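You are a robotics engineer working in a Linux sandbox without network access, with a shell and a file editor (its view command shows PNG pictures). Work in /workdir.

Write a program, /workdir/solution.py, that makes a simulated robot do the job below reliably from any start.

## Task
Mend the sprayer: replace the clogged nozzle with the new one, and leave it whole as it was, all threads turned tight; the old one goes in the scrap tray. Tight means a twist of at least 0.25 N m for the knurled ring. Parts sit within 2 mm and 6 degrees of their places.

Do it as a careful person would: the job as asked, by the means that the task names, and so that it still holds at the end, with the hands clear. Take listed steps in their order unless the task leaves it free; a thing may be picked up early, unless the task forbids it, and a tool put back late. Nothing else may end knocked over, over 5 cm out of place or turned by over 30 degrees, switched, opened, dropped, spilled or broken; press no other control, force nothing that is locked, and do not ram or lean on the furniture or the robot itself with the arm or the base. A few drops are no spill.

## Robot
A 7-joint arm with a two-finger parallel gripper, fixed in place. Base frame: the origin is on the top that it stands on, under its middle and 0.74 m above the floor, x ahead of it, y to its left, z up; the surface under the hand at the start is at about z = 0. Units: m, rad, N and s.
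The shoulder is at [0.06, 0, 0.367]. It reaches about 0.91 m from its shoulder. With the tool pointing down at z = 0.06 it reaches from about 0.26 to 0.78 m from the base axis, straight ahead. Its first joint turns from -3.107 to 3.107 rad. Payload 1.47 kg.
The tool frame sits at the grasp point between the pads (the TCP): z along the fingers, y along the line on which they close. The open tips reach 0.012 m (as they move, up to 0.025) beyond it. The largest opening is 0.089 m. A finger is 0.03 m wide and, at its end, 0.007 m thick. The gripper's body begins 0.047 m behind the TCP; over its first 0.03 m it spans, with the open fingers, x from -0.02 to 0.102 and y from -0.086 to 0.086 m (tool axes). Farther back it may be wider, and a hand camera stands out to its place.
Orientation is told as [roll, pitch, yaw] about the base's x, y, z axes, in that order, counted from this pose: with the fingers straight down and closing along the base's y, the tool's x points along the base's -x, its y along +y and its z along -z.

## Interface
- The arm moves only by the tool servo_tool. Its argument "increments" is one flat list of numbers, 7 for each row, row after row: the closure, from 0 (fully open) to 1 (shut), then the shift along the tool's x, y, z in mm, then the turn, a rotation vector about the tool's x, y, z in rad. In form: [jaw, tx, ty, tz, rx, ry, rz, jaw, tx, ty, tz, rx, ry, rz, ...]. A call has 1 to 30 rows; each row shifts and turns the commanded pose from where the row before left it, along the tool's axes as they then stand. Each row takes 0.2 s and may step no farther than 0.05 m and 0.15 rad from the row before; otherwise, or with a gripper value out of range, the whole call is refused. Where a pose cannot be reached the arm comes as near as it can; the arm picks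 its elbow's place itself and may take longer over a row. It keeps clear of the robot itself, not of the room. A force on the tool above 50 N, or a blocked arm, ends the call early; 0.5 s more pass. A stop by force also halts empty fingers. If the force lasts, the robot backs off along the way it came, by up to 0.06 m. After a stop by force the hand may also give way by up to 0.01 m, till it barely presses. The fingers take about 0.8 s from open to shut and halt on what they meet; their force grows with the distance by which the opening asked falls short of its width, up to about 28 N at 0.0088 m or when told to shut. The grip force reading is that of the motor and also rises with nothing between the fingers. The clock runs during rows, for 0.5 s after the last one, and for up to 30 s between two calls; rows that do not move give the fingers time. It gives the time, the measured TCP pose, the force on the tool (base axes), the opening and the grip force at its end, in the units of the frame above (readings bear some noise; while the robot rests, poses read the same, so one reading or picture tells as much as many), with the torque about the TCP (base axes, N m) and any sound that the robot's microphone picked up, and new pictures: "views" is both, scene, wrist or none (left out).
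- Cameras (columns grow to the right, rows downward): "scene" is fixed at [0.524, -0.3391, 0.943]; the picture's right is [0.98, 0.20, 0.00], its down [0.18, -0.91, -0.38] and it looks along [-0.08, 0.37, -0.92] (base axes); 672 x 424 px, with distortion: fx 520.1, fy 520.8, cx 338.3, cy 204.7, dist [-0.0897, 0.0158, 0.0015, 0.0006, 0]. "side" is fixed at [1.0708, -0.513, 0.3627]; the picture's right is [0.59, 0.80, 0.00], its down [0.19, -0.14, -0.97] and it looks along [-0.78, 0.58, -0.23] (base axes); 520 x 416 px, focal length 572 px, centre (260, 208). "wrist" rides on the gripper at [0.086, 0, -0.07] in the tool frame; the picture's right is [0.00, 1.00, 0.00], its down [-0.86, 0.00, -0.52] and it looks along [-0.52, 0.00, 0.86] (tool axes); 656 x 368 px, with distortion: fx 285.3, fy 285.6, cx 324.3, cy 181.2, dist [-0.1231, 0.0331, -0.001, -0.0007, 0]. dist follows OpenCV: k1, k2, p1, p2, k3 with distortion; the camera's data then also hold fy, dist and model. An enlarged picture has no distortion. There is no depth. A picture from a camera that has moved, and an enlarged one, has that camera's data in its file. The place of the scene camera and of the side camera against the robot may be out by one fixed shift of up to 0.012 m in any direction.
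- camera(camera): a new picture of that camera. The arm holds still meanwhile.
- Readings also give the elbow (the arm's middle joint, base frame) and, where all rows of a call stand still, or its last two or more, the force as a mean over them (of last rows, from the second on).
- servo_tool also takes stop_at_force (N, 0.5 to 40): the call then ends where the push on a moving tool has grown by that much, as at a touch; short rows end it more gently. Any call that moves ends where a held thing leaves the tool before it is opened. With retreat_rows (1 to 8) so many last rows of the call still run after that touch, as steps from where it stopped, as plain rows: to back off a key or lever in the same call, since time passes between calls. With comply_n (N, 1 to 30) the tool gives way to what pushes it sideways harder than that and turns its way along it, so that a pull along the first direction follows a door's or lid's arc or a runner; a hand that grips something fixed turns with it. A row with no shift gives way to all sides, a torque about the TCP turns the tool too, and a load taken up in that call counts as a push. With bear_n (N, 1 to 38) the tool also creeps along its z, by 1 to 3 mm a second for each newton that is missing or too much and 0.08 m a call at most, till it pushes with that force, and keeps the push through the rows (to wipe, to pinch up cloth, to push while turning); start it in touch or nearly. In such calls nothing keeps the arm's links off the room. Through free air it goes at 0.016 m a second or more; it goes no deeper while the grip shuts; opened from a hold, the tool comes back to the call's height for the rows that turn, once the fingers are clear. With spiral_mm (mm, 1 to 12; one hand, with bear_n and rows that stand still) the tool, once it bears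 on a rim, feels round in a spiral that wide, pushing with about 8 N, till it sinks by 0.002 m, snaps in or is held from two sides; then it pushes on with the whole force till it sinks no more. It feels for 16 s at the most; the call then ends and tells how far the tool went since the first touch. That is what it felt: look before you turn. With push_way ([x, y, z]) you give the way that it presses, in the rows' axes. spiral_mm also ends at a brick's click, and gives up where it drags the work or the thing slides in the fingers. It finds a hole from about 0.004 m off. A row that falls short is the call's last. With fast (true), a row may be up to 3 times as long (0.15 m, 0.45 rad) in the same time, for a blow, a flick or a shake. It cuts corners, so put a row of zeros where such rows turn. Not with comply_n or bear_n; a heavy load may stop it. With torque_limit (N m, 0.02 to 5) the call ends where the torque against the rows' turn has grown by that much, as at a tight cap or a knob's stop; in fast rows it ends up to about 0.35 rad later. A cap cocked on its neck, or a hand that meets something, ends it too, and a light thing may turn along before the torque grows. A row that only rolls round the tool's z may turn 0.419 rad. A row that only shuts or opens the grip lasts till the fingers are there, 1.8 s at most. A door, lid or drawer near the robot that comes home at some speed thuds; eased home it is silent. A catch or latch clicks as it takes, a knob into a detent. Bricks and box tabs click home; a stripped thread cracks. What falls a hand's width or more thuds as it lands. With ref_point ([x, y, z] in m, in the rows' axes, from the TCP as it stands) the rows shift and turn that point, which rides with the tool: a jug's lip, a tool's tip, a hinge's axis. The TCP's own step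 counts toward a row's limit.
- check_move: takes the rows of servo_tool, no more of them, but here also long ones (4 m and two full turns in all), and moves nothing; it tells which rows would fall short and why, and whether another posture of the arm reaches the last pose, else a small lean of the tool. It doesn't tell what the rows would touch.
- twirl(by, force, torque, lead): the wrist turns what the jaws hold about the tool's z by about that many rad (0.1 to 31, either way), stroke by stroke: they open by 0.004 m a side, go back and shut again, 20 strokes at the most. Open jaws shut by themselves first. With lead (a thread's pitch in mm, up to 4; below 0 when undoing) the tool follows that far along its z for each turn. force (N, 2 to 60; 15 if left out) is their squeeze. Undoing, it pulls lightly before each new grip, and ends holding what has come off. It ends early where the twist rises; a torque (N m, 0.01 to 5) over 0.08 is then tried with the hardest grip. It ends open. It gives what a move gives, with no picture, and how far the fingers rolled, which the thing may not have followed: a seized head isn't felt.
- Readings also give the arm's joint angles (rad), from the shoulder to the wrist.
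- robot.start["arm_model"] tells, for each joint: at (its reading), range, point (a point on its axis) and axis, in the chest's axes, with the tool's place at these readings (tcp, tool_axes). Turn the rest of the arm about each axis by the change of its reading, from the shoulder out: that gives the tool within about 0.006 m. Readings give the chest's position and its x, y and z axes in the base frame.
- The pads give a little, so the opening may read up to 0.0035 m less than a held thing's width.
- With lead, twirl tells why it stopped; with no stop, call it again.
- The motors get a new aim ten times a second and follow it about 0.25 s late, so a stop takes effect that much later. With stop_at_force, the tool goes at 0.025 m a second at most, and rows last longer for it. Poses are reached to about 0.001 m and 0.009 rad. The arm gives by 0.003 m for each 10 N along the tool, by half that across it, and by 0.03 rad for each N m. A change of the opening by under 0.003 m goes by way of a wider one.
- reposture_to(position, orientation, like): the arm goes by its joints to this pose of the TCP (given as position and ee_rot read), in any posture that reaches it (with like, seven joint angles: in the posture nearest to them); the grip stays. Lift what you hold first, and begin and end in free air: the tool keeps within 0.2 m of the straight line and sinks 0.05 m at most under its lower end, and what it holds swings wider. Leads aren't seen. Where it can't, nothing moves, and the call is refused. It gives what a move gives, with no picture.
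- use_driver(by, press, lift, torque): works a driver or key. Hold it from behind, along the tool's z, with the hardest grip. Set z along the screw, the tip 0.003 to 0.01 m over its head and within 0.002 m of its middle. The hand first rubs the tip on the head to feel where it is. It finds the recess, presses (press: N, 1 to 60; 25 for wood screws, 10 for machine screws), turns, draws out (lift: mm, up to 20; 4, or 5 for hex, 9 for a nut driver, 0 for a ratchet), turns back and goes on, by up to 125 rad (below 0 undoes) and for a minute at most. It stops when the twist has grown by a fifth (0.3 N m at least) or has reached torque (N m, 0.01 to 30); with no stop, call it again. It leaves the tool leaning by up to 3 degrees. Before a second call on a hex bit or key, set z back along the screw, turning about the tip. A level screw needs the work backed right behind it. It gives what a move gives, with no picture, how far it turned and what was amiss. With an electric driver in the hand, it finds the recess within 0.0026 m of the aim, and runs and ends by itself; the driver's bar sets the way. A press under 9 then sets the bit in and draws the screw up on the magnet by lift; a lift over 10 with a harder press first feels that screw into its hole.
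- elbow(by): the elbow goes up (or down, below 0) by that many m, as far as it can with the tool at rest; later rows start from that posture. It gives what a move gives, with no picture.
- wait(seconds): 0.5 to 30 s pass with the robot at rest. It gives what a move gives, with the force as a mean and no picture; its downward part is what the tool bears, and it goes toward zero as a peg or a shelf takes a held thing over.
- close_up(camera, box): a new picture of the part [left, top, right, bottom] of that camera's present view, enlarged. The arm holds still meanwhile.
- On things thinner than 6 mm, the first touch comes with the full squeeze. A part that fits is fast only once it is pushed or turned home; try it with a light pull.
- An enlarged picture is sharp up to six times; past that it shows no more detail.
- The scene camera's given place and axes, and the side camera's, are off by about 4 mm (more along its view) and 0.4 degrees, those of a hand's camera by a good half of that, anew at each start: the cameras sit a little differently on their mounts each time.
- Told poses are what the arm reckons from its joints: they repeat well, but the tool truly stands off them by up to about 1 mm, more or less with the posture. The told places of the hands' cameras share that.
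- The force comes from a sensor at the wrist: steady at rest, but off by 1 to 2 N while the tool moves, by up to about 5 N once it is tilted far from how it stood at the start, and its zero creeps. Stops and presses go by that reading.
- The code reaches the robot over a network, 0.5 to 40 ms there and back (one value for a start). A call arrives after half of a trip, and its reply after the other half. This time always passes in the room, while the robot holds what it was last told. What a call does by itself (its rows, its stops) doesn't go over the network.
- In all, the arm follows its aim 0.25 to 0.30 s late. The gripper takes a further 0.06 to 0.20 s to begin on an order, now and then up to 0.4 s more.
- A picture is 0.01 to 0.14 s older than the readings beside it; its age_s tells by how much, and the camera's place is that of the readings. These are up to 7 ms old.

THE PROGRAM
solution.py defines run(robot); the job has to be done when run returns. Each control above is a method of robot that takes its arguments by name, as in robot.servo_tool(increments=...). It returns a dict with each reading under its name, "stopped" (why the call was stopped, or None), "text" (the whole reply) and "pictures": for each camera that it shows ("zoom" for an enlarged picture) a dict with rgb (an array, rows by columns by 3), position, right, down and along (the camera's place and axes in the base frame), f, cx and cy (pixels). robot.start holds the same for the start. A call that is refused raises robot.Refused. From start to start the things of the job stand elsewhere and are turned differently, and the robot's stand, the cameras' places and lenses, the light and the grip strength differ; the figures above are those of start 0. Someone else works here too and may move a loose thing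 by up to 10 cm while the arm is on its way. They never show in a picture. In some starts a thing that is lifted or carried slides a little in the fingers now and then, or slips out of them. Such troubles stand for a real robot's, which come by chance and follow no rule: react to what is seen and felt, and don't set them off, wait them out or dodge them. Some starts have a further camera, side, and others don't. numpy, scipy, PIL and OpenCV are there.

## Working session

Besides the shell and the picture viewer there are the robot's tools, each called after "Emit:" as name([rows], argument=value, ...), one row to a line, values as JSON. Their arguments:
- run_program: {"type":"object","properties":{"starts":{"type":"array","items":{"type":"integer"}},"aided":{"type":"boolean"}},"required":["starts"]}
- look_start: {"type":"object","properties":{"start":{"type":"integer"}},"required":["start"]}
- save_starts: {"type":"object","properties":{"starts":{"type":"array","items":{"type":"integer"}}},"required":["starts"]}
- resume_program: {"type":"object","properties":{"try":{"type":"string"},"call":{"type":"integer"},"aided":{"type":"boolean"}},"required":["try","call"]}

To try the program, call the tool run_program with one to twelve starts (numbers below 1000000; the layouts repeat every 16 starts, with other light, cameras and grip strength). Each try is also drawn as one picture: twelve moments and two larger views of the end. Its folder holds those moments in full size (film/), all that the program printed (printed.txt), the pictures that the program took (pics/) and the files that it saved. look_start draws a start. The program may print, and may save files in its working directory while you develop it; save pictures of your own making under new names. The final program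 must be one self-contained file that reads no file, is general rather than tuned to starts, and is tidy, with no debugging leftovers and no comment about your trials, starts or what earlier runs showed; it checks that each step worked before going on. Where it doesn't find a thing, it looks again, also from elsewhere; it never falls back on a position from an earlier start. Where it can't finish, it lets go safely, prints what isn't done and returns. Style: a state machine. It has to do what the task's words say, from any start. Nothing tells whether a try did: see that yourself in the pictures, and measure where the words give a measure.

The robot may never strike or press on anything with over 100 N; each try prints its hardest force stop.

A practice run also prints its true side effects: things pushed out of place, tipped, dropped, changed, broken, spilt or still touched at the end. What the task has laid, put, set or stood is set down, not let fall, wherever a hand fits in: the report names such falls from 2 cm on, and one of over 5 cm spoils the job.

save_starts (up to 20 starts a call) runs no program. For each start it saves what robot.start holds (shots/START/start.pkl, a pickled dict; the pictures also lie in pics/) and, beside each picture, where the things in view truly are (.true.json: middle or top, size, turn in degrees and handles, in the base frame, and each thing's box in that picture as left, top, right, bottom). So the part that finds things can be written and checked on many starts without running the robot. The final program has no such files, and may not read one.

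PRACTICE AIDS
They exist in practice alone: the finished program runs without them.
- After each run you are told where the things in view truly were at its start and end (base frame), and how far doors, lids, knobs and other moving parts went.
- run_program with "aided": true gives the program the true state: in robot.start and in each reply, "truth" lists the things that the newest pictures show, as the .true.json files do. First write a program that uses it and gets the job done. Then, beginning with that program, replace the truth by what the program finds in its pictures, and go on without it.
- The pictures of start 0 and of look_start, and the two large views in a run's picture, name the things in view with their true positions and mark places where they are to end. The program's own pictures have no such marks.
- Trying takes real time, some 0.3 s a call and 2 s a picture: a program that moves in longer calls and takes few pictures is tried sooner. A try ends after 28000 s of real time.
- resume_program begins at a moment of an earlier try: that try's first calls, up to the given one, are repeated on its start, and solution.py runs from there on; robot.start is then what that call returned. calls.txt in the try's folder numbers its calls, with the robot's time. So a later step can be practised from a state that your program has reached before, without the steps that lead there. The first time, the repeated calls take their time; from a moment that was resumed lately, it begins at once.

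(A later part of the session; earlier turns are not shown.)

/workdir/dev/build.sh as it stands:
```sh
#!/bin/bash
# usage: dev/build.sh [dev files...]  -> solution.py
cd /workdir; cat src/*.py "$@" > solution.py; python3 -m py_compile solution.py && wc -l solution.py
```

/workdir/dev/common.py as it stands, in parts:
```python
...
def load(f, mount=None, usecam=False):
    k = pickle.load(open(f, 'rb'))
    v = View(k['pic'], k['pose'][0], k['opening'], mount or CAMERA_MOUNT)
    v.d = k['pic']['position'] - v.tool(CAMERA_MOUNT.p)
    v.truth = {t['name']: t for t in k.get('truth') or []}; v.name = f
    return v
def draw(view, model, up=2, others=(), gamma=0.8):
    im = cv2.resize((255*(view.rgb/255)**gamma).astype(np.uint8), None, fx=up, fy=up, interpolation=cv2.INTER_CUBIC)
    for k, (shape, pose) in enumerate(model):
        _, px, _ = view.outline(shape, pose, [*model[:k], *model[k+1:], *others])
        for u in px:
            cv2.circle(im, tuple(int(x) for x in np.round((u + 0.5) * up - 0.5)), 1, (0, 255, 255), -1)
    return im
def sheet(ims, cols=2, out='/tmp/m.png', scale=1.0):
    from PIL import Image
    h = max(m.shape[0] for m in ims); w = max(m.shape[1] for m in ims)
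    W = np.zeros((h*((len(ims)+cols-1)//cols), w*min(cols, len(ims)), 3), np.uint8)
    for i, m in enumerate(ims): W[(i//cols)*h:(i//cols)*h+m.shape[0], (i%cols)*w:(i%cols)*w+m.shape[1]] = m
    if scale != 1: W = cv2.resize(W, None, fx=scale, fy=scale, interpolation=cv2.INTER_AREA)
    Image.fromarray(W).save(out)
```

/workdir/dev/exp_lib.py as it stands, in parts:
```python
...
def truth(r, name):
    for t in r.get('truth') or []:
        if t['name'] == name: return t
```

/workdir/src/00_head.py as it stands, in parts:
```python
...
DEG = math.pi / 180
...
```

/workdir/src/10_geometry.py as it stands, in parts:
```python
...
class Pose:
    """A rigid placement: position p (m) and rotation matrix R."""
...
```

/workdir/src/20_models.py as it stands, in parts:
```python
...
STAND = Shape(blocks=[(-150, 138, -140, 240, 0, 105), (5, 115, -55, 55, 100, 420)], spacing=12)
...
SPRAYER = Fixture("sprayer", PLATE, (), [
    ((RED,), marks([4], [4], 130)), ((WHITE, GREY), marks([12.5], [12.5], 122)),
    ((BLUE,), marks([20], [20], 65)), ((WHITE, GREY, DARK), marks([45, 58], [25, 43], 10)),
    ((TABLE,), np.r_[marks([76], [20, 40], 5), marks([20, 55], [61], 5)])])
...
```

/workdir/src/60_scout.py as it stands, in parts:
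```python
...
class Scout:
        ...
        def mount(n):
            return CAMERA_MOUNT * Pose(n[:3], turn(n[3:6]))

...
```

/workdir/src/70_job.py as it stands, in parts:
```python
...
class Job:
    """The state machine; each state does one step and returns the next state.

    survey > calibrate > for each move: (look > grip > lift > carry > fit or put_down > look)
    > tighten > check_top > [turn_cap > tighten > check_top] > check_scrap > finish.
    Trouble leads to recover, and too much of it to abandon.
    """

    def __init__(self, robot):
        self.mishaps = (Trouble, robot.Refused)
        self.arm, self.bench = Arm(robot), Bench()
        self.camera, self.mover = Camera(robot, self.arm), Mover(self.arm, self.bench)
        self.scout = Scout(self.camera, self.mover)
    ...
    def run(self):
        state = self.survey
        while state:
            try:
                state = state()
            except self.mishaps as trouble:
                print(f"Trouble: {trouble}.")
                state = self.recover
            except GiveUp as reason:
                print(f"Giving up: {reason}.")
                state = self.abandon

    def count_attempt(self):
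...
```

```bash
cd /workdir; awk '/^== unscrew/{f=1} /^== carry/{if(f)exit} f' runs/030_start48/log.txt | head -50 | cut -c1-230
```

```text
== unscrew knurled ring set aside call 40
      #42 servo3  t61 p[0.3254, 0.0246, 0.1851] r[-0.002, 0.0, 2.88] F[-0.1, 0.0, 0.1] T0.0 op 0.06/0.1 j[0.2, -0.5, -0.1, 2.9, -0.1, 0.7, 0.4]   
      #43 servo3  t62 p[0.3253, 0.0246, 0.185] r[-0.002, 0.002, 2.88] F[0.2, 0.1, -0.1] T-0.01 op 0.0568/0.0 j[0.2, -0.5, -0.1, 2.9, -0.1, 0.7, 0.4]   
      #44 servo16 {'stop_at_force': 6} t66 p[0.3246, 0.0247, 0.1249] r[0.0, 0.0, 2.88] F[0.0, -0.1, -0.5] T0.0 op 0.0568/0.0 j[0.2, -0.2, -0.2, 3.0, -0.1, 0.4, 0.4]   
      #45 servo2  t67 p[0.3248, 0.0247, 0.1251] r[-0.002, 0.002, 2.88] F[0.2, 0.1, -0.1] T0.0 op 0.0568/0.0 j[0.2, -0.2, -0.2, 3.0, -0.1, 0.4, 0.4]   
      #46 pic v015 unscrew knurled ring
   recognise knurled ring sup 0.84 col 0.31 tilt 0 0.0s
   in hand: expected [ 0.1 -0.1 18.4] seen off [ 0.5  0.1 -0.4] [-0.1  0.  -0. ] true off [ 0.  -0.2  0.7]
      #47 servo16  t71 p[0.3255, 0.0241, 0.1256] r[0.003, 0.0, 0.834] F[0.0, 0.0, -0.1] T0.0 op 0.0568/0.2 j[-0.1, -0.2, 0.2, 3.0, 0.1, 0.4, 2.3]   
      #48 servo3  t72 p[0.325, 0.0245, 0.1255] r[0.005, 0.002, 0.836] F[-0.3, 0.1, 0.2] T0.0 op 0.0448/28.0 j[-0.1, -0.2, 0.2, 3.0, 0.1, 0.4, 2.3]   
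      #49 servo30  t79 p[0.3249, 0.0251, 0.1274] r[-0.002, 0.003, -1.466] F[-0.7, 3.7, 0.4] T-0.04 op 0.044/26.0 j[0.5, -0.2, -0.5, 3.0, -0.3, 0.4, -1.4]   
      #50 servo7  t81 p[0.3244, 0.0248, 0.1276] r[-0.002, 0.003, -0.644] F[-0.7, 3.2, 0.1] T-0.05 op 0.044/25.7 j[0.6, -0.2, -0.7, 3.0, -0.4, 0.4, -2.1]   
      #51 servo7 {'stop_at_force': 7} t82 p[0.3244, 0.0248, 0.1276] r[-0.002, 0.004, -0.642] F[-0.1, 0.1, -0.3] T0.02 op 0.044/26.7 j[0.6, -0.2, -0.7, 3.0, -0.4, 0.4, -2.2]  stopped in row 3: the force on the tool changed by as mu
      #52 servo3  t84 p[0.325, 0.0239, 0.1274] r[-0.002, 0.004, -0.642] F[0.2, -0.3, -0.1] T0.0 op 0.0568/0.0 j[0.6, -0.2, -0.7, 3.0, -0.4, 0.4, -2.2]   
      #53 servo30  t90 p[0.325, 0.0248, 0.1272] r[0.002, 0.002, 1.518] F[-0.1, 0.0, 0.2] T-0.01 op 0.0568/0.0 j[-0.0, -0.2, 0.1, 3.0, 0.1, 0.4, 1.7]   
      #54 servo6  t92 p[0.325, 0.0244, 0.1274] r[0.002, 0.0, 0.832] F[-0.3, 0.0, 0.2] T0.0 op 0.0568/0.1 j[-0.1, -0.2, 0.2, 3.0, 0.1, 0.4, 2.3]   
      #55 servo3  t93 p[0.325, 0.0245, 0.1274] r[0.002, 0.0, 0.834] F[0.1, 0.1, -0.1] T0.01 op 0.0448/27.9 j[-0.1, -0.2, 0.2, 3.0, 0.1, 0.4, 2.3]   
      #56 servo30  t100 p[0.3249, 0.0246, 0.1283] r[0.002, 0.0, -1.469] F[-0.5, 0.2, -0.3] T-0.05 op 0.0448/27.0 j[0.5, -0.2, -0.5, 3.0, -0.3, 0.4, -1.4]   
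      #57 servo7  t102 p[0.3249, 0.0245, 0.1285] r[0.003, 0.0, -0.646] F[-0.1, -0.3, -0.2] T0.03 op 0.0448/27.6 j[0.6, -0.2, -0.6, 3.0, -0.4, 0.4, -2.2]   
      #58 servo7 {'stop_at_force': 7} t103 p[0.3248, 0.0245, 0.1285] r[0.003, 0.0, -0.646] F[0.3, -0.1, -0.5] T0.04 op 0.0448/28.0 j[0.6, -0.2, -0.6, 3.0, -0.4, 0.4, -2.1]  stopped in row 3: the force on the tool changed by as muc
      #59 servo3  t104 p[0.3248, 0.0245, 0.1285] r[0.003, 0.0, -0.646] F[0.1, 0.0, -0.2] T0.0 op 0.056/0.1 j[0.6, -0.2, -0.6, 3.0, -0.4, 0.4, -2.1]   
      #60 servo30  t111 p[0.3249, 0.0244, 0.1286] r[0.002, 0.0, 1.516] F[-0.1, -0.2, -0.1] T0.0 op 0.056/0.1 j[-0.0, -0.2, 0.1, 3.0, 0.1, 0.4, 1.7]   
      #61 servo6  t113 p[0.3247, 0.0242, 0.1282] r[0.002, -0.002, 0.836] F[0.0, 0.2, -0.2] T-0.01 op 0.056/0.1 j[-0.1, -0.2, 0.3, 3.0, 0.1, 0.4, 2.3]   
      #62 servo3  t114 p[0.3247, 0.0243, 0.1282] r[0.002, -0.002, 0.836] F[-0.2, 0.0, -0.1] T-0.01 op 0.0448/27.7 j[-0.1, -0.2, 0.3, 3.0, 0.1, 0.4, 2.3]   
      #63 servo30  t121 p[0.3251, 0.0249, 0.1291] r[0.002, 0.0, -1.473] F[0.1, -0.2, -3.8] T0.0 op 0.0448/27.7 j[0.5, -0.2, -0.5, 3.0, -0.3, 0.4, -1.4]   
      #64 servo7  t123 p[0.3249, 0.0247, 0.1293] r[0.002, 0.0, -0.651] F[0.4, 0.0, -3.7] T0.04 op 0.0448/27.6 j[0.6, -0.2, -0.6, 3.0, -0.4, 0.4, -2.1]   
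      #65 servo7 {'stop_at_force': 7} t124 p[0.3249, 0.0247, 0.1293] r[0.002, 0.0, -0.652] F[-0.7, 0.2, 0.0] T-0.02 op 0.0448/27.9 j[0.6, -0.2, -0.6, 3.0, -0.4, 0.4, -2.1]  stopped in row 3: the force on the tool changed by as muc
      #66 servo3  t125 p[0.3252, 0.0247, 0.1294] r[0.002, 0.0, -0.644] F[-0.1, -0.2, -0.2] T0.0 op 0.0563/0.1 j[0.6, -0.2, -0.6, 3.0, -0.4, 0.4, -2.2]   
      #67 servo30  t132 p[0.3255, 0.0248, 0.1292] r[-0.002, -0.003, 1.523] F[0.1, -0.1, -0.2] T0.0 op 0.0563/0.1 j[-0.0, -0.2, 0.1, 3.0, 0.1, 0.4, 1.7]   
      #68 servo6  t134 p[0.3258, 0.0249, 0.129] r[0.002, 0.002, 0.834] F[-0.1, 0.2, 0.0] T-0.01 op 0.0563/0.1 j[-0.1, -0.2, 0.3, 3.0, 0.2, 0.4, 2.3]   
      #69 servo3  t136 p[0.3255, 0.025, 0.13] r[0.004, 0.002, 0.836] F[-1.8, 0.0, 3.1] T-0.01 op 0.0448/27.8 j[-0.1, -0.2, 0.3, 3.0, 0.2, 0.4, 2.3]   
      #70 servo30  t142 p[0.325, 0.0238, 0.131] r[0.002, 0.0, -1.473] F[0.8, -3.8, -0.5] T-0.03 op 0.0448/27.7 j[0.5, -0.2, -0.5, 3.0, -0.3, 0.4, -1.4]   
      #71 servo7  t144 p[0.3254, 0.024, 0.1312] r[0.001, 0.0, -0.649] F[-0.4, -3.0, 3.1] T-0.04 op 0.0448/28.1 j[0.6, -0.3, -0.6, 3.0, -0.4, 0.4, -2.2]   
      #72 servo7 {'stop_at_force': 7} t146 p[0.3254, 0.024, 0.1312] r[0.001, 0.0, -0.649] F[0.1, -0.1, -0.2] T0.0 op 0.0448/27.8 j[0.6, -0.3, -0.6, 3.0, -0.4, 0.4, -2.2]  stopped in row 4: the force on the tool changed by as much 
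      #73 servo3  t147 p[0.3252, 0.0248, 0.1314] r[0.001, 0.0, -0.649] F[0.1, -0.1, -0.2] T-0.01 op 0.0563/0.0 j[0.6, -0.3, -0.6, 3.0, -0.4, 0.4, -2.1]   
      #74 servo30  t153 p[0.3248, 0.0243, 0.1312] r[0.002, 0.0, 1.518] F[0.1, -0.2, -0.2] T-0.01 op 0.0563/0.1 j[-0.0, -0.2, 0.2, 3.0, 0.1, 0.4, 1.6]   
      #75 servo6  t155 p[0.3245, 0.0246, 0.1314] r[-0.003, 0.002, 0.831] F[0.0, -0.1, 0.1] T0.0 op 0.0563/0.0 j[-0.2, -0.2, 0.3, 3.0, 0.2, 0.4, 2.3]   
      #76 servo3  t157 p[0.3248, 0.0245, 0.1314] r[-0.005, 0.002, 0.831] F[0.4, -0.1, 0.1] T0.0 op 0.0445/27.4 j[-0.2, -0.2, 0.3, 3.0, 0.2, 0.4, 2.3]   
      #77 servo30  t163 p[0.3251, 0.0248, 0.1322] r[-0.002, 0.002, -1.469] F[-0.2, 0.1, 0.0] T-0.01 op 0.0445/27.8 j[0.5, -0.2, -0.5, 3.0, -0.3, 0.4, -1.4]   
      #78 servo7  t165 p[0.3251, 0.0249, 0.1322] r[-0.004, 0.001, -0.646] F[0.0, 0.0, 0.0] T0.0 op 0.0445/27.5 j[0.6, -0.3, -0.6, 3.0, -0.4, 0.4, -2.2]   
      #79 servo7 {'stop_at_force': 7} t167 p[0.3247, 0.0245, 0.1395] r[-0.001, 0.002, -0.647] F[0.0, -0.2, -1.4] T-0.01 op 0.0445/27.5 j[0.6, -0.3, -0.6, 3.0, -0.4, 0.5, -2.1]   
== lift knurled ring set aside call 79
      #80 servo16 {'stop_at_force': 12} t171 p[0.3249, 0.0246, 0.1998] r[-0.003, 0.002, -0.647] F[-0.1, 0.0, -0.9] T0.0 op 0.0445/26.9 j[0.5, -0.6, -0.5, 2.9, -0.4, 0.8, -2.1]   
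```

```bash
cd /workdir; for d in runs/01[4-9]_* runs/030_*; do [ -f $d/log.txt ] && echo "$d $(grep '^!' $d/log.txt | grep -v untwist | grep -v 'end:' | sed 's/^! #[0-9]* //; s/Trouble//' | cut -c1-70 | tr '\n' '|' | cut -c1-260)"; done
```

```text
runs/014_start1 carry new nozzle: ('there is no room on the table')|carry new nozzle: ('there is no room on the table')|carry new nozzle: ('there is no room on the table')|carry new nozzle: ('there is no room on the table')|carry new nozzle: ('there is no room on the table')|
runs/014_start10 put_down baffle ring: ('the part slipped out of the fingers')|
runs/014_start11 look new nozzle: ('the hand cannot get there')|look new nozzle: ('the hand cannot get there')|look new nozzle: ('the hand cannot get there')|look new nozzle: ('the hand cannot get there')|look new nozzle: ('the hand cannot get there')|look new nozzle: ('the ha
runs/014_start15 
runs/014_start2 
runs/014_start4 
runs/014_start5 carry new nozzle: ('the hand cannot get there')|recover new nozzle: ('the arm fell short of its aim')|recover new nozzle: ('the arm fell short of its aim')|recover new nozzle: ('the arm fell short of its aim')|recover new nozzle: ('the arm fell short of its ai
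runs/014_start8 
runs/015_start11 
runs/016_start5 ! start [-0.215, -0.302, 0.377, 3.157, 0.382, 0.293, -1.791] [0.0249, |! up False out+up True|! elbow [-0.213, -0.3, 0.377, 3.157, 0.382, 0.293, -1.791] [0.0249, 0.|! up False|
runs/017_start1 
runs/018_start1 
runs/018_start11 carry baffle ring: ('the baffle ring has slid in the fingers')|
runs/018_start13 carry knurled ring: ('the knurled ring has slid in the fingers')|not seen between fingers|grip knurled ring: ('the knurled ring has moved')|
runs/018_start3 carry knurled ring: ('the knurled ring has slid in the fingers')|
runs/018_start5 
runs/018_start9 
runs/019_start12 
runs/019_start14 
runs/019_start16 not seen between fingers|grip new nozzle: ('the new nozzle has moved')|
runs/019_start20 carry knurled ring: ('the knurled ring has slid in the fingers')|
runs/019_start26 
runs/019_start6 
runs/019_start7 
runs/019_start8 not seen between fingers|grip air cap: ('the air cap has moved')|
runs/030_start48 
runs/030_start51 carry air cap: ('the air cap has slid in the fingers')|carry air cap: ('the air cap has slid in the fingers')|
```

```bash
cd /workdir; cat dev/t_plan.py dev/t_dry.py | head -90; grep -n "^!" runs/027_start37/log.txt | cut -c1-140 | head -20
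```

```text
exec(open('/workdir/dev/common.py').read())
import time
def bench_of(run, upto=None):
    p, R, table = pickle.load(open(run + '/mount.pkl', 'rb'))
    views = [load(run + '/v%03d.pkl' % k, Pose(p, R)) for k in range(5)]
    class C: pass
    cam = C(); cam.mount = Pose(p, R); cam.table = table
    b = Bench(); m = C(); m.arm = None; m.bench = b
    sc = Scout(cam, m); sc.note_fixtures(views, (SPRAYER, SCRAP_TRAY, NOZZLE_BLOCK)); b.map_table(views)
    return b, views
if __name__ == '__main__':
    b, views = bench_of('runs/014_start1')
    for t, p in b.poses.items(): print(t.name, p.p, p.yaw / DEG)
    b.poses[KNURLED_RING] = Pose([.34, -.059, 0]); b.poses[AIR_CAP] = Pose([.319, .2, 0]); b.poses[BAFFLE_RING] = Pose([.459, .061, 0])
    for r in (0.46, 0.52, 0.58):
        for be in np.arange(-1.2, 0.1, 0.2):
            p = from_polar(r, be, 0).p; i, j = int((p[0] + .1) / .01), int((p[1] + .9) / .01)
            print(r, round(be, 1), p[:2], 'room %.3f' % b.room[i, j], [(b.gaps(from_polar(r, be, .03, 0, l), .06)[:-1].min() * 1000).round() for l in (-OUTWARD_LEAN, 0, INWARD_LEAN)])
    im = np.clip(b.room / 0.1 * 255, 0, 255).astype(np.uint8)
    cv2.imwrite('/tmp/m.png', cv2.resize(im[::-1, ::-1], None, fx=5, fy=5, interpolation=0))
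__name__ = 'x'
exec(open('/workdir/dev/t_plan.py').read()); __name__ = '__main__'
import multiprocessing as mp
RUNS = sorted(glob.glob('runs/014_*')) + ['runs/013_start0']
def first(b, options, but=None):
    return next(b.with_room(options, 0.0, but), None)
def sequence(b, part, pose, verbose=False):
    out = []
    for k in range(6):
        b.poses[part] = pose
        g = first(b, [(c + extra, h, hold.width + room, hold) for c, h, hold in grips(part, pose) for room, extra in ((FINGER_ROOM, 0), (TIGHT_ROOM, 1))], part)
        del b.poses[part]
        if not g: return out + ['NOGRIP']
        hand, _, hold = g
        if hold.is_straight: return out + ['ok']
        try: spot = b.free_spot(lean_of(hold.pose.inverse()) > 31 * DEG)
        except Trouble: return out + ['NOROOM']
        q = first(b, [(c, h, hold.width + FINGER_ROOM, None) for c, h in placings(hold, spot)])
        if not q: return out + ['NOPLACE slant %.0f' % (lean_of(hold.pose.inverse()) / DEG)]
        new = q[0] * hold.pose
        out.append('%.0f/%.0f>%.0f/%.0f' % (pose.tilt / DEG, lean_of(hand) / DEG, new.tilt / DEG, lean_of(q[0]) / DEG) + (' at %s gap %.0f' % (spot.p[:2], b.gaps(q[0], hold.width + FINGER_ROOM)[-1] * 1000) if verbose else ''))
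        pose = resting(part.shape, *spot.p[:2]) if new.tilt < 30 * DEG else resting(part.shape, *spot.p[:2], part.lying if new.tilt < 2.6 else math.pi, math.atan2(new.axis[1], new.axis[0]))
    return out + ['LOOP']
def job(run):
    b, views = bench_of(run); rng = np.random.default_rng(int(run.split('t')[-1])); lines = []
    for part in (KNURLED_RING, AIR_CAP, BAFFLE_RING):
        b.poses[part] = resting(part.shape, *b.free_spot(False).p[:2])
    parked = dict(b.poses)
    for part, tilt in [(NEW_NOZZLE, NEW_NOZZLE.lying)] * 4 + [(NEW_NOZZLE, 0), (AIR_CAP, AIR_CAP.lying), (KNURLED_RING, 90 * DEG), (KNURLED_RING, math.pi), (BAFFLE_RING, 90 * DEG), (AIR_CAP, math.pi)]:
        b.poses = dict(parked); b.poses.pop(part, None)
        while True:
            xy = b.poses[SPRAYER].p[:2] + rng.uniform(-.2, .2, 2)
            pose = resting(part.shape, *xy, tilt, rng.uniform(0, 6.3))
            if b.is_on_table(pose.p) and length(xy - SHOULDER) > .17 and min(gap(part.shape, pose, *s) for s in b.solids()) > 0.002: break
        t0 = time.time(); r = sequence(b, part, pose, run.endswith('t1'))
        lines.append('%s %s %s %s %.0fs' % (run[-3:], part.name[:4], xy, ' '.join(r), time.time() - t0) + (' PINCH' if '104/0>' in r[0] and 0 else '') + (' near %.0f mm' % (1000 * min(gap(part.shape, pose, *s) for s in b.solids(part))) if r[-1] != 'ok' else ''))
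    return lines
with mp.Pool(2) as pool:
    for L in pool.imap(job, RUNS): print('\n'.join(L), flush=True)
29:! #26 untwist j3 0.5 -> 0.1
58:! #48 lift knurled ring: Trouble('the part slipped out of the fingers')
87:! #69 DROP carry knurled ring at [0.3606, -0.0196, 0.2039]
88:! #69 carry knurled ring: Trouble('the part slipped out of the fingers')
141:! #109 untwist j3 -0.6 -> 0.0
169:! #129 DROP carry baffle ring at [0.4148, 0.101, 0.1901]
170:! #129 carry baffle ring: Trouble('the part slipped out of the fingers')
191:! #145 untwist j3 -0.5 -> 0.0
209:! #157 DROP lift clogged nozzle at [0.3245, 0.1256, 0.1655]
210:! #157 lift clogged nozzle: Trouble('the part slipped out of the fingers')
288:! #217 DROP carry new nozzle at [0.3248, 0.0532, 0.1912]
289:! #217 carry new nozzle: Trouble('the part slipped out of the fingers')
306:! #231 untwist j3 -0.3 -> 0.0
315:! #236 grip new nozzle: Trouble('the hand cannot get there')
328:! #243 grip new nozzle: Trouble('the hand cannot get there')
341:! #250 grip new nozzle: Trouble('the hand cannot get there')
354:! #257 grip new nozzle: Trouble('the hand cannot get there')
367:! #264 grip new nozzle: Trouble('the hand cannot get there')
380:! #271 grip new nozzle: Trouble('the hand cannot get there')
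393:! #278 grip new nozzle: Trouble('the hand cannot get there')
```

```bash
cd /workdir; grep -n "measured new nozzle" runs/027_start37/log.txt | head -4 | cut -c1-200; grep -n "pic v" runs/027_start37/log.txt | sed -n '48,58p' | cut -c1-100; cat > /tmp/t2.py <<'E'
exec(open('/workdir/dev/common.py').read())
p,R,table = pickle.load(open('/workdir/runs/027_start37/mount.pkl','rb'))
import re
L=[l for l in open('/workdir/runs/027_start37/log.txt')]
i=[k for k,l in enumerate(L) if 'cannot get there' in l][0]
ns=[int(re.search(r'pic v(\d+)',l).group(1)) for l in L[:i] if 'pic v' in l][-3:]
ims=[]
for n in ns:
    v=load('/workdir/runs/027_start37/v%03d.pkl'%n, Pose(p,R))
    print(n, v.truth.get('new nozzle'))
    ims.append(draw(v,[(STAND,Pose())],up=1))
sheet(ims,2)
E
python3 /tmp/t2.py
```

```text
272:   measured new nozzle [314.9   8.4   0.3] tilt 0.0 yaw -0.0 err [-0.1  0.4  0.4] true -55.0 0
313:   measured new nozzle [166.4  -5.5  14.8] tilt 104.0 yaw 30.0 err [-2.7  0.2 -0.3] true -73.0 104
326:   measured new nozzle [167.2  -5.3  15.5] tilt 104.1 yaw 30.0 err [-1.9  0.5  0.3] true -73.0 104
339:   measured new nozzle [168.2  -5.6  16.4] tilt 104.6 yaw 29.7 err [-0.8  0.1  1.1] true -73.0 104
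278:      #211 pic v047 grip new nozzle
297:      #223 pic v048 look new nozzle
301:      #226 pic v049 look new nozzle
308:      #233 pic v050 look new nozzle
311:      #236 pic v051 look new nozzle
321:      #240 pic v052 look new nozzle
324:      #243 pic v053 look new nozzle
334:      #247 pic v054 look new nozzle
337:      #250 pic v055 look new nozzle
347:      #254 pic v056 look new nozzle
350:      #257 pic v057 look new nozzle
49 {'name': 'new nozzle', 'centre': [0.15, -0.013, 0.01], 'size': [0.022, 0.022, 0.042], 'yaw': -73.0, 'tilt': 104, 'foot_top_z': [-0.008, 0.028]}
50 {'name': 'new nozzle', 'centre': [0.15, -0.013, 0.01], 'size': [0.022, 0.022, 0.042], 'yaw': -73.0, 'tilt': 104, 'foot_top_z': [-0.008, 0.028]}
51 {'name': 'new nozzle', 'centre': [0.15, -0.013, 0.01], 'size': [0.022, 0.022, 0.042], 'yaw': -73.0, 'tilt': 104, 'foot_top_z': [-0.008, 0.028]}
```

View /tmp/m.png

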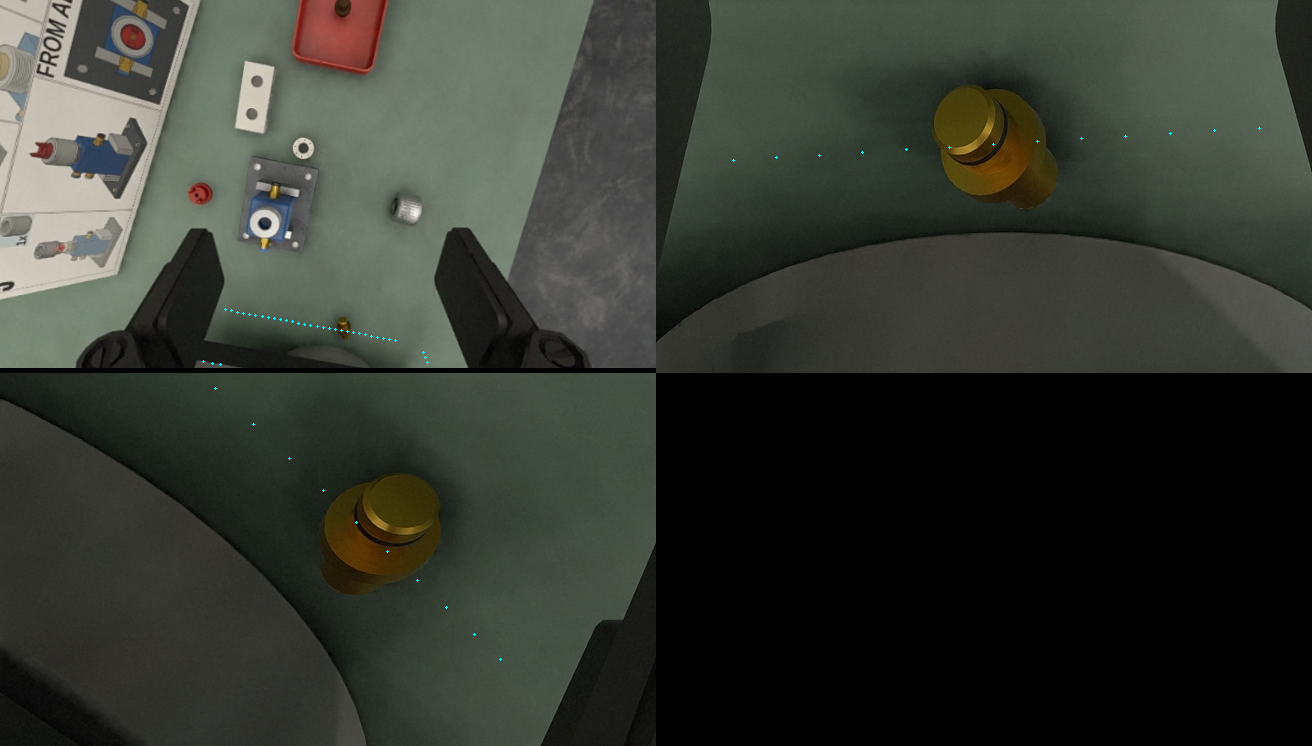

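```bash
cd /workdir; python3 - <<'E'
f='src/70_job.py'; s=open(f).read()
s=s.replace('''    survey > calibrate > for each move: (look > grip > lift > carry > fit or put_down > look)
''','''    survey > calibrate > for each move: (look > grip > [unscrew] > lift > carry > fit or put_down > look)
''')
s=s.replace('''            except GiveUp as reason:
                print(f"Giving up: {reason}.")
                state = self.abandon
''','''            except Exception as reason:
                print(f"Giving up: {reason}.")
                state = None if state == self.abandon else self.abandon
''')
open(f,'w').write(s)
E
cat > dev/e17.py <<'E'

# dev only: tighten, then pretend the cap is off by some degrees
_cal0 = Job.calibrate
def _cal(self):
    self.moves = []; nxt = _cal0(self)
    rng = np.random.default_rng(int(abs(self.bench.poses[SPRAYER].p.sum()) * 1e6))
    off = rng.choice([-1, 1]) * rng.uniform(5, 20); self.cap_home += off * DEG; print('! cap wanted %.1f' % (self.cap_home / DEG))
    return nxt
Job.calibrate = _cal
Job.check_scrap = lambda self: self.finish
E
dev/build.sh dev/rec.py dev/e17.py dev/watch.py
```

```text
1711 solution.py
```

Emit:
run_program(starts=[49,50,52,53,56,59], aided=true)

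```text
start 49: the program ran to its end; ended at 220 s after 145 calls; force stops 0; side effects: none; picture: runs/031_start49/film.png
truly, at the start (base frame, m): new nozzle middle [0.464, 0.233, 0.01], turned 175.0 degrees; air cap middle [0.325, 0.075, 0.127], turned 0.0 degrees; knurled ring middle [0.325, 0.075, 0.106], turned 0.0 degrees; clogged nozzle middle [0.325, 0.075, 0.107], turned 0.0 degrees; scrap tray top [0.605, 0.035, 0.004], turned 0.0 degrees; leaflet middle [0.337, 0.383, 0.133], turned -12.0 degrees; nozzle block middle [0.492, 0.171, 0.009], turned 15.0 degrees
truly, at the end (base frame, m): new nozzle middle [0.464, 0.233, 0.01], turned 175.0 degrees; air cap middle [0.325, 0.075, 0.127], turned 17.0 degrees; knurled ring middle [0.325, 0.075, 0.106], turned 0.0 degrees; clogged nozzle middle [0.325, 0.075, 0.107], turned 0.0 degrees; scrap tray top [0.605, 0.035, 0.004], turned 0.0 degrees; nozzle block middle [0.492, 0.171, 0.009], turned 15.0 degrees; leaflet middle [0.337, 0.383, 0.133], turned -12.0 degrees; scrap tray middle [0.605, 0.035, 0.014], turned 0.0 degrees
! cap wanted 19.3
! end: moves left 0 tight True tightenings 3 pics 36

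start 50: the program ran to its end; ended at 303 s after 199 calls; force stops 0; side effects: none; picture: runs/031_start50/film.png
truly, at the start (base frame, m): new nozzle middle [0.554, 0.141, 0.021], turned 135.0 degrees; air cap middle [0.425, 0.025, 0.127], turned 0.0 degrees; knurled ring middle [0.425, 0.025, 0.106], turned 0.0 degrees; scrap tray top [0.705, -0.015, 0.004], turned 0.0 degrees; leaflet middle [0.499, 0.281, 0.133], turned -2.0 degrees
truly, at the end (base frame, m): new nozzle middle [0.554, 0.141, 0.021], turned 135.0 degrees; air cap middle [0.425, 0.025, 0.127], turned 16.0 degrees; knurled ring middle [0.425, 0.025, 0.106], turned 0.0 degrees; clogged nozzle middle [0.425, 0.025, 0.107], turned 0.0 degrees; scrap tray top [0.705, -0.015, 0.004], turned 0.0 degrees; nozzle block middle [0.57, 0.08, 0.009], turned 0.0 degrees; leaflet middle [0.499, 0.281, 0.133], turned -2.0 degrees; scrap tray middle [0.705, -0.015, 0.014], turned 0.0 degrees
! cap wanted 14.2
! end: moves left 0 tight True tightenings 4 pics 45

start 52: the program ran to its end; ended at 490 s after 297 calls; force stops 0; side effects: none; picture: runs/031_start52/film.png
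truly, at the start (base frame, m): new nozzle middle [0.59, 0.048, 0.021], turned -21.0 degrees; air cap middle [0.475, 0.075, 0.127], turned 0.0 degrees; knurled ring middle [0.475, 0.075, 0.106], turned 0.0 degrees; scrap tray top [0.755, 0.035, 0.004], turned 0.0 degrees
truly, at the end (base frame, m): new nozzle middle [0.59, 0.048, 0.021], turned -21.0 degrees; air cap middle [0.475, 0.075, 0.127], turned 12.0 degrees; knurled ring middle [0.475, 0.075, 0.106], turned 0.0 degrees; clogged nozzle middle [0.475, 0.075, 0.107], turned 0.0 degrees; scrap tray top [0.755, 0.035, 0.004], turned 0.0 degrees; nozzle block middle [0.62, 0.13, 0.009], turned 0.0 degrees; leaflet middle [0.427, 0.356, 0.133], turned 7.0 degrees; scrap tray middle [0.755, 0.035, 0.014], turned 0.0 degrees
! #14 untwist j3 0.7 -> 0.0
! cap wanted 15.2
! end: moves left 0 tight True tightenings 6 pics 64

start 53: the program ran to its end; ended at 457 s after 298 calls; force stops 0; side effects: none; picture: runs/031_start53/film.png
truly, at the start (base frame, m): new nozzle middle [0.265, 0.001, 0.021], turned -55.0 degrees; air cap middle [0.325, 0.125, 0.127], turned 0.0 degrees; knurled ring middle [0.325, 0.125, 0.106], turned 0.0 degrees; scrap tray top [0.605, 0.085, 0.004], turned 0.0 degrees
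truly, at the end (base frame, m): new nozzle middle [0.265, 0.001, 0.021], turned -55.0 degrees; air cap middle [0.325, 0.125, 0.127], turned 6.0 degrees; knurled ring middle [0.325, 0.125, 0.106], turned 0.0 degrees; clogged nozzle middle [0.325, 0.125, 0.107], turned 0.0 degrees; scrap tray top [0.605, 0.085, 0.004], turned 0.0 degrees; nozzle block middle [0.47, 0.18, 0.009], turned 0.0 degrees; leaflet middle [0.394, 0.406, 0.133], turned -10.0 degrees; scrap tray middle [0.605, 0.085, 0.014], turned 0.0 degrees
! #18 untwist j3 -0.5 -> -0.1
! #29 untwist j3 0.6 -> 0.1
! cap wanted 8.3
! end: moves left 0 tight True tightenings 6 pics 63

start 56: the program ran to its end; ended at 239 s after 152 calls; force stops 0; side effects: none; picture: runs/031_start56/film.png
truly, at the start (base frame, m): new nozzle middle [0.336, -0.228, 0.021], turned -14.0 degrees; air cap middle [0.283, -0.177, 0.127], turned -45.0 degrees; knurled ring middle [0.283, -0.177, 0.106], turned -45.0 degrees; scrap tray top [0.453, -0.403, 0.004], turned -45.0 degrees; nozzle block middle [0.424, -0.24, 0.009], turned -45.0 degrees; scrap tray middle [0.453, -0.403, 0.014], turned -45.0 degrees; leaflet middle [0.558, -0.093, 0.133], turned -59.0 degrees
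truly, at the end (base frame, m): new nozzle middle [0.336, -0.228, 0.021], turned -14.0 degrees; air cap middle [0.282, -0.176, 0.127], turned -33.0 degrees; knurled ring middle [0.283, -0.177, 0.106], turned -41.0 degrees; clogged nozzle middle [0.283, -0.177, 0.107], turned -45.0 degrees; scrap tray top [0.453, -0.403, 0.004], turned -45.0 degrees; nozzle block middle [0.424, -0.24, 0.009], turned -45.0 degrees; leaflet middle [0.558, -0.093, 0.133], turned -59.0 degrees; scrap tray middle [0.453, -0.403, 0.014], turned -45.0 degrees
! #16 untwist j3 -0.5 -> -0.0
! #29 untwist j3 0.5 -> 0.1
! cap wanted 148.5
! end: moves left 0 tight True tightenings 3 pics 36

start 59: the program ran to its end; ended at 383 s after 249 calls; force stops 0; side effects: none; picture: runs/031_start59/film.png
truly, at the start (base frame, m): new nozzle middle [0.224, -0.095, 0.021], turned 90.0 degrees; air cap middle [0.325, -0.025, 0.127], turned 0.0 degrees; knurled ring middle [0.325, -0.025, 0.106], turned 0.0 degrees; scrap tray top [0.605, -0.065, 0.004], turned 0.0 degrees
truly, at the end (base frame, m): new nozzle middle [0.224, -0.095, 0.021], turned 90.0 degrees; air cap middle [0.325, -0.025, 0.127], turned 6.0 degrees; knurled ring middle [0.325, -0.025, 0.106], turned 3.0 degrees; clogged nozzle middle [0.325, -0.025, 0.107], turned 0.0 degrees; scrap tray top [0.605, -0.065, 0.004], turned 0.0 degrees; leaflet middle [0.367, 0.203, 0.133], turned -3.0 degrees; nozzle block middle [0.47, 0.03, 0.009], turned 0.0 degrees; scrap tray middle [0.605, -0.065, 0.014], turned 0.0 degrees
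! #18 untwist j3 -0.5 -> -0.1
! #27 untwist j3 0.4 -> 0.0
! cap wanted 7.2
! end: moves left 0 tight True tightenings 5 pics 54
```

```bash
cd /workdir; for s in 50 52 53 59; do echo "--- $s"; grep -E "^== (tighten|turn_cap)|measured air cap|twirl" runs/031_start$s/log.txt | sed -E 's/.*measured air cap.*(tilt.*yaw [-0-9.]+) err.*true/cap \1 true/; s/.*twirl.*op [0-9./]+ j\[[^]]*\]/ twirl/; s/== (\w+).*/[\1]/' | cut -c1-46 | tr '\n' ' ' | sed 's/\[tighten\]/\n[tighten]/g; s/tilt 0.0 //g'; echo; done
```

```text
--- 50

[tighten]  twirl 0.017 the twist at the wrist rose to th cap yaw -0.5 true 0.0 0 [turn_cap] cap yaw 0.6 true 0.0 0 
[tighten]  twirl 2.443 the twist at the wrist rose to th cap yaw -8.3 true -9.0 0 [turn_cap] cap yaw -8.5 true -9.0 0 
[tighten]  twirl 2.269 the twist at the wrist rose to th cap yaw 18.7 true 18.0 0 [turn_cap] cap yaw 35.5 true 36.0 0 
[tighten]  twirl 1.85 the twist at the wrist rose to the cap yaw 16.7 true 16.0 0 
--- 52

[tighten]  twirl 0.0 the twist at the wrist rose to the  cap yaw -0.5 true 0.0 0 [turn_cap] cap yaw 0.0 true 0.0 0 
[tighten]  twirl 2.234 the twist at the wrist rose to th cap yaw 5.6 true 5.0 0 [turn_cap] cap yaw 4.8 true 5.0 0 
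[tighten]  twirl 2.234 the twist at the wrist rose to th cap yaw 10.4 true 11.0 0 [turn_cap] cap yaw 16.2 true 17.0 0 
[tighten]  twirl 2.234 the twist at the wrist rose to th cap yaw 22.2 true 22.0 0 [turn_cap] cap yaw 21.0 true 22.0 0 
[tighten]  twirl 2.496 the twist at the wrist rose to th cap yaw 3.6 true 4.0 0 [turn_cap] cap yaw 4.4 true 4.0 0 
[tighten]  twirl 2.496 the twist at the wrist rose to th cap yaw 12.5 true 12.0 0 
--- 53

[tighten]  twirl 0.0 the twist at the wrist rose to the  cap yaw 0.3 true 0.0 0 [turn_cap] cap yaw -0.1 true 0.0 0 
[tighten]  twirl 1.99 the twist at the wrist rose to the cap yaw 3.5 true 3.0 0 [turn_cap] cap yaw 2.8 true 3.0 0 
[tighten]  twirl 2.286 the twist at the wrist rose to th cap yaw 2.8 true 3.0 0 [turn_cap] cap yaw 2.7 true 3.0 0 
[tighten]  twirl 2.426 the twist at the wrist rose to th cap yaw 1.0 true 1.0 0 [turn_cap] cap yaw 19.0 true 19.0 0 
[tighten]  twirl 2.426 the twist at the wrist rose to th cap yaw 3.9 true 4.0 0 [turn_cap] cap yaw 4.1 true 4.0 0 
[tighten]  twirl 1.99 the twist at the wrist rose to the cap yaw 6.0 true 6.0 0 
--- 59

[tighten]  twirl 0.017 the twist at the wrist rose to th cap yaw 0.5 true 0.0 0 [turn_cap] cap yaw 18.8 true 19.0 0 
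[tighten]  twirl 2.182 the twist at the wrist rose to th cap yaw -4.4 true -4.0 0 [turn_cap] cap yaw -3.5 true -4.0 0 
[tighten]  twirl 2.269 the twist at the wrist rose to th cap yaw 0.3 true 0.0 0 [turn_cap] cap yaw 0.2 true 0.0 0 
[tighten]  twirl 2.461 the twist at the wrist rose to th cap yaw 2.0 true 2.0 0 [turn_cap] cap yaw 1.6 true 2.0 0 
[tighten]  twirl 2.304 the twist at the wrist rose to th cap yaw 6.2 true 6.0 0 
```

```bash
cd /workdir; cat > /tmp/t3.py <<'E'
import pickle,glob,sys
for s in sys.argv[1:]:
    out=[];last=None
    for f in sorted(glob.glob('/workdir/runs/%s/v*.pkl'%s))[13:]:
        k=pickle.load(open(f,'rb')); t={x['name']:x for x in k['truth'] or []}
        c=t.get('air cap',{}); r=t.get('knurled ring',{})
        tag=k['tag'].split()[0]
        if tag!=last: out.append('\n' if tag=='turn_cap' else ' | '); out.append(tag[:5]); last=tag
        out.append(' %d/%d'%(c.get('yaw',999),r.get('yaw',999)))
    print(s,''.join(out))
E
python3 /tmp/t3.py 031_start49 031_start50 031_start52 031_start53 031_start56 031_start59; awk '/^== turn_cap/{n++} n==2' runs/031_start53/log.txt | head -48 | cut -c1-170
```

```text
031_start49  | tight 0/0 | check 0/0 0/0 0/0 0/0
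turn_ 0/0 0/138 0/138 0/138 | tight 19/138 | check 8/0 8/0 8/0 8/0
turn_ 8/0 8/138 8/138 8/138 | tight 31/138 | check 17/0 17/0 17/0 17/0
031_start50  | tight 0/0 | check 0/0 0/0 0/0 0/0
turn_ 0/0 0/129 0/129 0/129 | tight 13/129 | check -9/0 -9/0 -9/0 -9/0
turn_ -9/0 -9/129 -9/129 -9/129 | tight 29/129 | check 18/2 18/2 18/2 18/2
turn_ 18/2 36/128 36/128 36/128 | tight 26/128 | check 16/0 16/0 16/0 16/0
031_start52  | tight 0/0 | check 0/0 0/0 0/0 0/0
turn_ 0/0 0/135 0/135 0/135 | tight 15/135 | check 5/0 5/0 5/0 5/0
turn_ 5/0 5/135 5/135 5/135 | tight 25/135 | check 11/0 11/0 11/0 11/0 11/0
turn_ 11/0 17/135 17/135 17/135 | tight 30/135 | check 22/0 22/0 22/0 22/0
turn_ 22/0 22/135 22/135 22/135 | tight 23/135 | check 4/0 4/0 4/0 4/0
turn_ 4/0 4/135 4/135 4/135 | tight 30/135 | check 12/0 12/0 12/0 12/0
031_start53  | tight 0/0 | check 0/0 0/0 0/0 0/0
turn_ 0/0 0/127 0/127 0/127 | tight 8/127 | check 3/0 3/0 3/0 3/0
turn_ 3/0 3/128 3/128 3/128 | tight 13/128 | check 3/4 3/4 3/4 3/4
turn_ 3/4 3/141 3/141 3/141 | tight 19/141 | check 1/0 1/0 1/0 1/0
turn_ 1/0 19/127 19/127 19/127 | tight 23/127 | check 4/0 4/0 4/0 4/0
turn_ 4/0 4/128 4/128 4/128 | tight 23/128 | check 6/0 6/0 6/0 6/0
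031_start56  | tight -45/-45 | check -45/-45 -45/-45 -45/-45 -45/-45
turn_ -45/-45 -45/87 -45/87 -45/87 | tight -32/87 | check -47/-45 -47/-45 -47/-45 -47/-45
turn_ -47/-45 -47/87 -47/87 -47/87 | tight -17/87 | check -33/-41 -33/-41 -33/-41 -33/-41
031_start59  | tight 0/0 | check 0/0 0/0 0/0 0/0
turn_ 0/0 19/138 19/138 19/138 | tight 8/138 | check -4/0 -4/0 -4/0 -4/0
turn_ -4/0 -4/137 -4/137 -4/137 | tight 18/137 | check 0/3 0/3 0/3 0/3
turn_ 0/3 0/140 0/140 0/140 | tight 22/140 | check 2/0 2/0 2/0 2/0
turn_ 2/0 2/138 2/138 2/138 | tight 23/138 | check 6/3 6/3 6/3 6/3
== turn_cap   call 105
      #107 servo3  t162 p[0.3248, 0.1249, 0.1852] r[0.001, -0.001, 2.361] F[-0.1, 0.0, 0.1] T0.0 op 0.0605/0.2 j[0.3, -0.3, 0.1, 2.8, 0.1, 0.6, 1.2]   
      #108 servo3  t163 p[0.3248, 0.1249, 0.1852] r[0.001, -0.001, 2.361] F[-0.2, 0.0, 0.2] T0.0 op 0.0564/0.1 j[0.3, -0.3, 0.1, 2.8, 0.1, 0.6, 1.2]   
      #109 servo16 {'stop_at_force': 6} t167 p[0.325, 0.125, 0.125] r[0.002, -0.002, 2.353] F[-0.3, 0.1, 0.2] T0.0 op 0.0564/0.0 j[0.3, -0.1, 0.2, 2.9, 0.0, 0.4, 1.2]   
      #110 servo2  t168 p[0.3251, 0.125, 0.1252] r[0.0, -0.002, 2.353] F[-0.2, 0.1, 0.2] T0.0 op 0.0564/0.0 j[0.3, -0.1, 0.2, 2.9, 0.0, 0.4, 1.2]   
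      #111 pic v027 turn_cap 
   recognise knurled ring sup 0.84 col 0.33 tilt 0 0.0s
   in hand: expected [-0.   0.2 18.8] seen off [ 0.5 -0.1 -0.9] [-0.  0.  0.] true off [-0.  -0.1  0.4]
      #112 servo2  t169 p[0.3251, 0.125, 0.1251] r[0.002, -0.002, 2.384] F[-0.4, -0.1, 0.1] T0.0 op 0.0564/0.0 j[0.3, -0.1, 0.2, 2.9, 0.0, 0.4, 1.2]   
      #113 servo3  t171 p[0.325, 0.1249, 0.1251] r[0.002, -0.002, 2.382] F[-0.2, 0.1, 0.1] T0.01 op 0.045/28.1 j[0.3, -0.1, 0.2, 2.9, 0.0, 0.4, 1.2]   
      #114 servo20  t175 p[0.325, 0.1244, 0.1265] r[0.0, 0.004, -1.499] F[0.1, -0.1, -3.0] T0.01 op 0.044/25.6 j[0.5, -0.1, -0.1, 2.9, -0.0, 0.4, -1.2]   
      #115 servo3  t177 p[0.3248, 0.1244, 0.1265] r[0.007, 0.0, -1.499] F[-0.5, -0.2, -0.1] T0.0 op 0.0595/0.1 j[0.5, -0.1, -0.1, 2.9, -0.0, 0.4, -1.2]   
      #116 servo4  t178 p[0.3244, 0.1241, 0.1865] r[0.007, 0.0, -1.499] F[-0.4, 0.0, -0.1] T0.0 op 0.0595/0.0 j[0.5, -0.4, -0.1, 2.9, -0.1, 0.6, -1.2]   
      #118 servo3  t179 p[0.3252, 0.1251, 0.2125] r[-0.001, -0.003, -1.454] F[-0.3, 0.0, 0.0] T0.0 op 0.0595/0.1 j[0.5, -0.4, -0.1, 2.8, -0.1, 0.8, -1.2]   
      #119 pic v028 turn_cap 
   recognise air cap sup 0.70 col 0.64 tilt 1 0.2s
      #121 servo11  t182 p[0.3252, 0.1247, 0.2118] r[-0.004, -0.003, -2.7] F[-0.5, 0.2, 0.0] T0.0 op 0.0595/0.1 j[0.3, -0.4, 0.1, 2.8, 0.1, 0.8, -0.1]   
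      #122 pic v029 turn_cap 
   recognise air cap sup 0.77 col 0.68 tilt 1 0.2s
   measured air cap [324.9 124.9 113.7] tilt 0.0 yaw 2.8 err [-0.1 -0.1 -0.2] true 3.0 0
      #124 servo3  t184 p[0.3252, 0.1247, 0.2117] r[-0.004, -0.003, -2.698] F[-0.4, 0.2, 0.1] T0.0 op 0.0369/0.0 j[0.3, -0.4, 0.1, 2.8, 0.1, 0.8, -0.1]   
      #125 servo3  t186 p[0.3253, 0.125, 0.2093] r[0.0, 0.0, -2.571] F[-0.3, 0.0, 0.0] T0.0 op 0.0369/0.1 j[0.3, -0.4, 0.1, 2.8, 0.1, 0.7, -0.2]   
      #126 servo17 {'stop_at_force': 6} t190 p[0.3249, 0.1249, 0.1485] r[0.0, -0.002, -2.571] F[-0.4, -0.2, -0.1] T0.0 op 0.0369/0.1 j[0.3, -0.2, 0.1, 2.9, 0.1, 0.5, -0.2
      #127 servo2  t191 p[0.3249, 0.125, 0.1486] r[0.0, 0.0, -2.571] F[-0.2, -0.2, 0.1] T0.0 op 0.0369/0.1 j[0.3, -0.2, 0.1, 2.9, 0.1, 0.5, -0.2]   
      #128 pic v030 turn_cap 
   recognise air cap sup 0.73 col 0.66 tilt 1 0.2s
   in hand: expected [-0.   0.1 21.8] seen off [-0.2 -0.2 -0.2] [-0.3 -0.4 -0. ] true off [ 0.1 -0.  -0.2]
      #129 servo3  t192 p[0.3249, 0.125, 0.1487] r[0.0, 0.0, -2.571] F[-0.1, -0.3, 0.7] T0.0 op 0.0248/28.0 j[0.3, -0.2, 0.1, 2.9, 0.1, 0.5, -0.2]   
      #130 servo3  t194 p[0.3249, 0.125, 0.1487] r[0.0, 0.0, -2.393] F[-0.4, -0.2, 0.3] T0.0 op 0.0248/28.0 j[0.3, -0.2, 0.1, 2.9, 0.1, 0.5, -0.3]   
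      #131 servo3  t195 p[0.3249, 0.125, 0.1487] r[0.0, 0.0, -2.393] F[-0.4, -0.2, 0.2] T0.0 op 0.0369/0.1 j[0.3, -0.2, 0.1, 2.9, 0.1, 0.5, -0.3]   
      #132 servo4  t197 p[0.3248, 0.1249, 0.2085] r[0.0, 0.0, -2.393] F[-0.4, -0.1, -0.1] T-0.01 op 0.0369/0.0 j[0.4, -0.4, 0.1, 2.8, 0.1, 0.7, -0.4]   
== tighten   call 132
      #134 servo3  t198 p[0.3245, 0.1249, 0.1861] r[0.0, 0.0, -2.354] F[-0.4, -0.4, 0.4] T0.0 op 0.0369/0.0 j[0.4, -0.4, 0.1, 2.8, 0.1, 0.6, -0.4]   
      #135 servo3  t199 p[0.3245, 0.1249, 0.1861] r[0.0, 0.0, -2.354] F[-0.4, -0.4, 0.2] T0.0 op 0.0561/0.0 j[0.4, -0.4, 0.1, 2.8, 0.1, 0.6, -0.4]   
      #136 servo16 {'stop_at_force': 6} t203 p[0.3249, 0.1241, 0.1265] r[0.0, 0.0, -2.354] F[-0.4, -0.3, 0.1] T-0.01 op 0.0561/0.0 j[0.3, -0.1, 0.1, 2.9, 0.0, 0.4, -0.4] 
      #137 servo2  t204 p[0.325, 0.1242, 0.1266] r[0.0, 0.0, -2.354] F[-0.3, -0.2, 0.0] T0.0 op 0.0561/0.1 j[0.3, -0.1, 0.1, 2.9, 0.0, 0.4, -0.4]   
      #138 pic v031 tighten 
   recognise knurled ring sup 0.83 col 0.30 tilt 0 0.0s
   in hand: expected [ 0.4 -0.5 19.1] seen off [ 0.3  0.  -0.4] [-0.1  0.1 -0. ] true off [ 0.1 -0.   0.5]
      #139 twirl {'by': 31, 'force': 20, 'torque': 0.4, 'lead': 1.5} t221 p[0.3248, 0.1247, 0.1261] r[0.0, 0.0, 2.532] F[-0.3, -0.2, 0.4] T0.0 op 0.0673/0.0 j[0.2, -0.1, 
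      #140 servo3  t222 p[0.3248, 0.1247, 0.126] r[0.0, 0.0, 2.532] F[-0.2, -0.2, 0.2] T0.0 op 0.0601/0.0 j[0.2, -0.1, 0.3, 2.9, 0.1, 0.4, 1.0]   
      #141 servo4  t223 p[0.3244, 0.1252, 0.1859] r[0.0, 0.002, 2.532] F[-0.3, -0.1, 0.0] T0.0 op 0.0601/0.0 j[0.2, -0.4, 0.2, 2.8, 0.1, 0.6, 1.0]   
== check_top   call 141
      #143 servo3  t224 p[0.325, 0.1246, 0.1918] r[0.001, 0.0, 2.649] F[-0.3, 0.0, 0.0] T0.0 op 0.0601/0.1 j[0.2, -0.4, 0.2, 2.8, 0.1, 0.7, 0.8]   
      #144 pic v032 check_top 
   recognise knurled ring sup 0.87 col 0.50 tilt 0 0.0s
      #146 servo11  t227 p[0.3252, 0.1249, 0.192] r[0.002, 0.0, -2.388] F[-0.5, -0.2, 0.1] T0.0 op 0.0601/0.1 j[0.4, -0.4, -0.0, 2.8, -0.0, 0.7, -0.3]   
      #147 pic v033 check_top 
```

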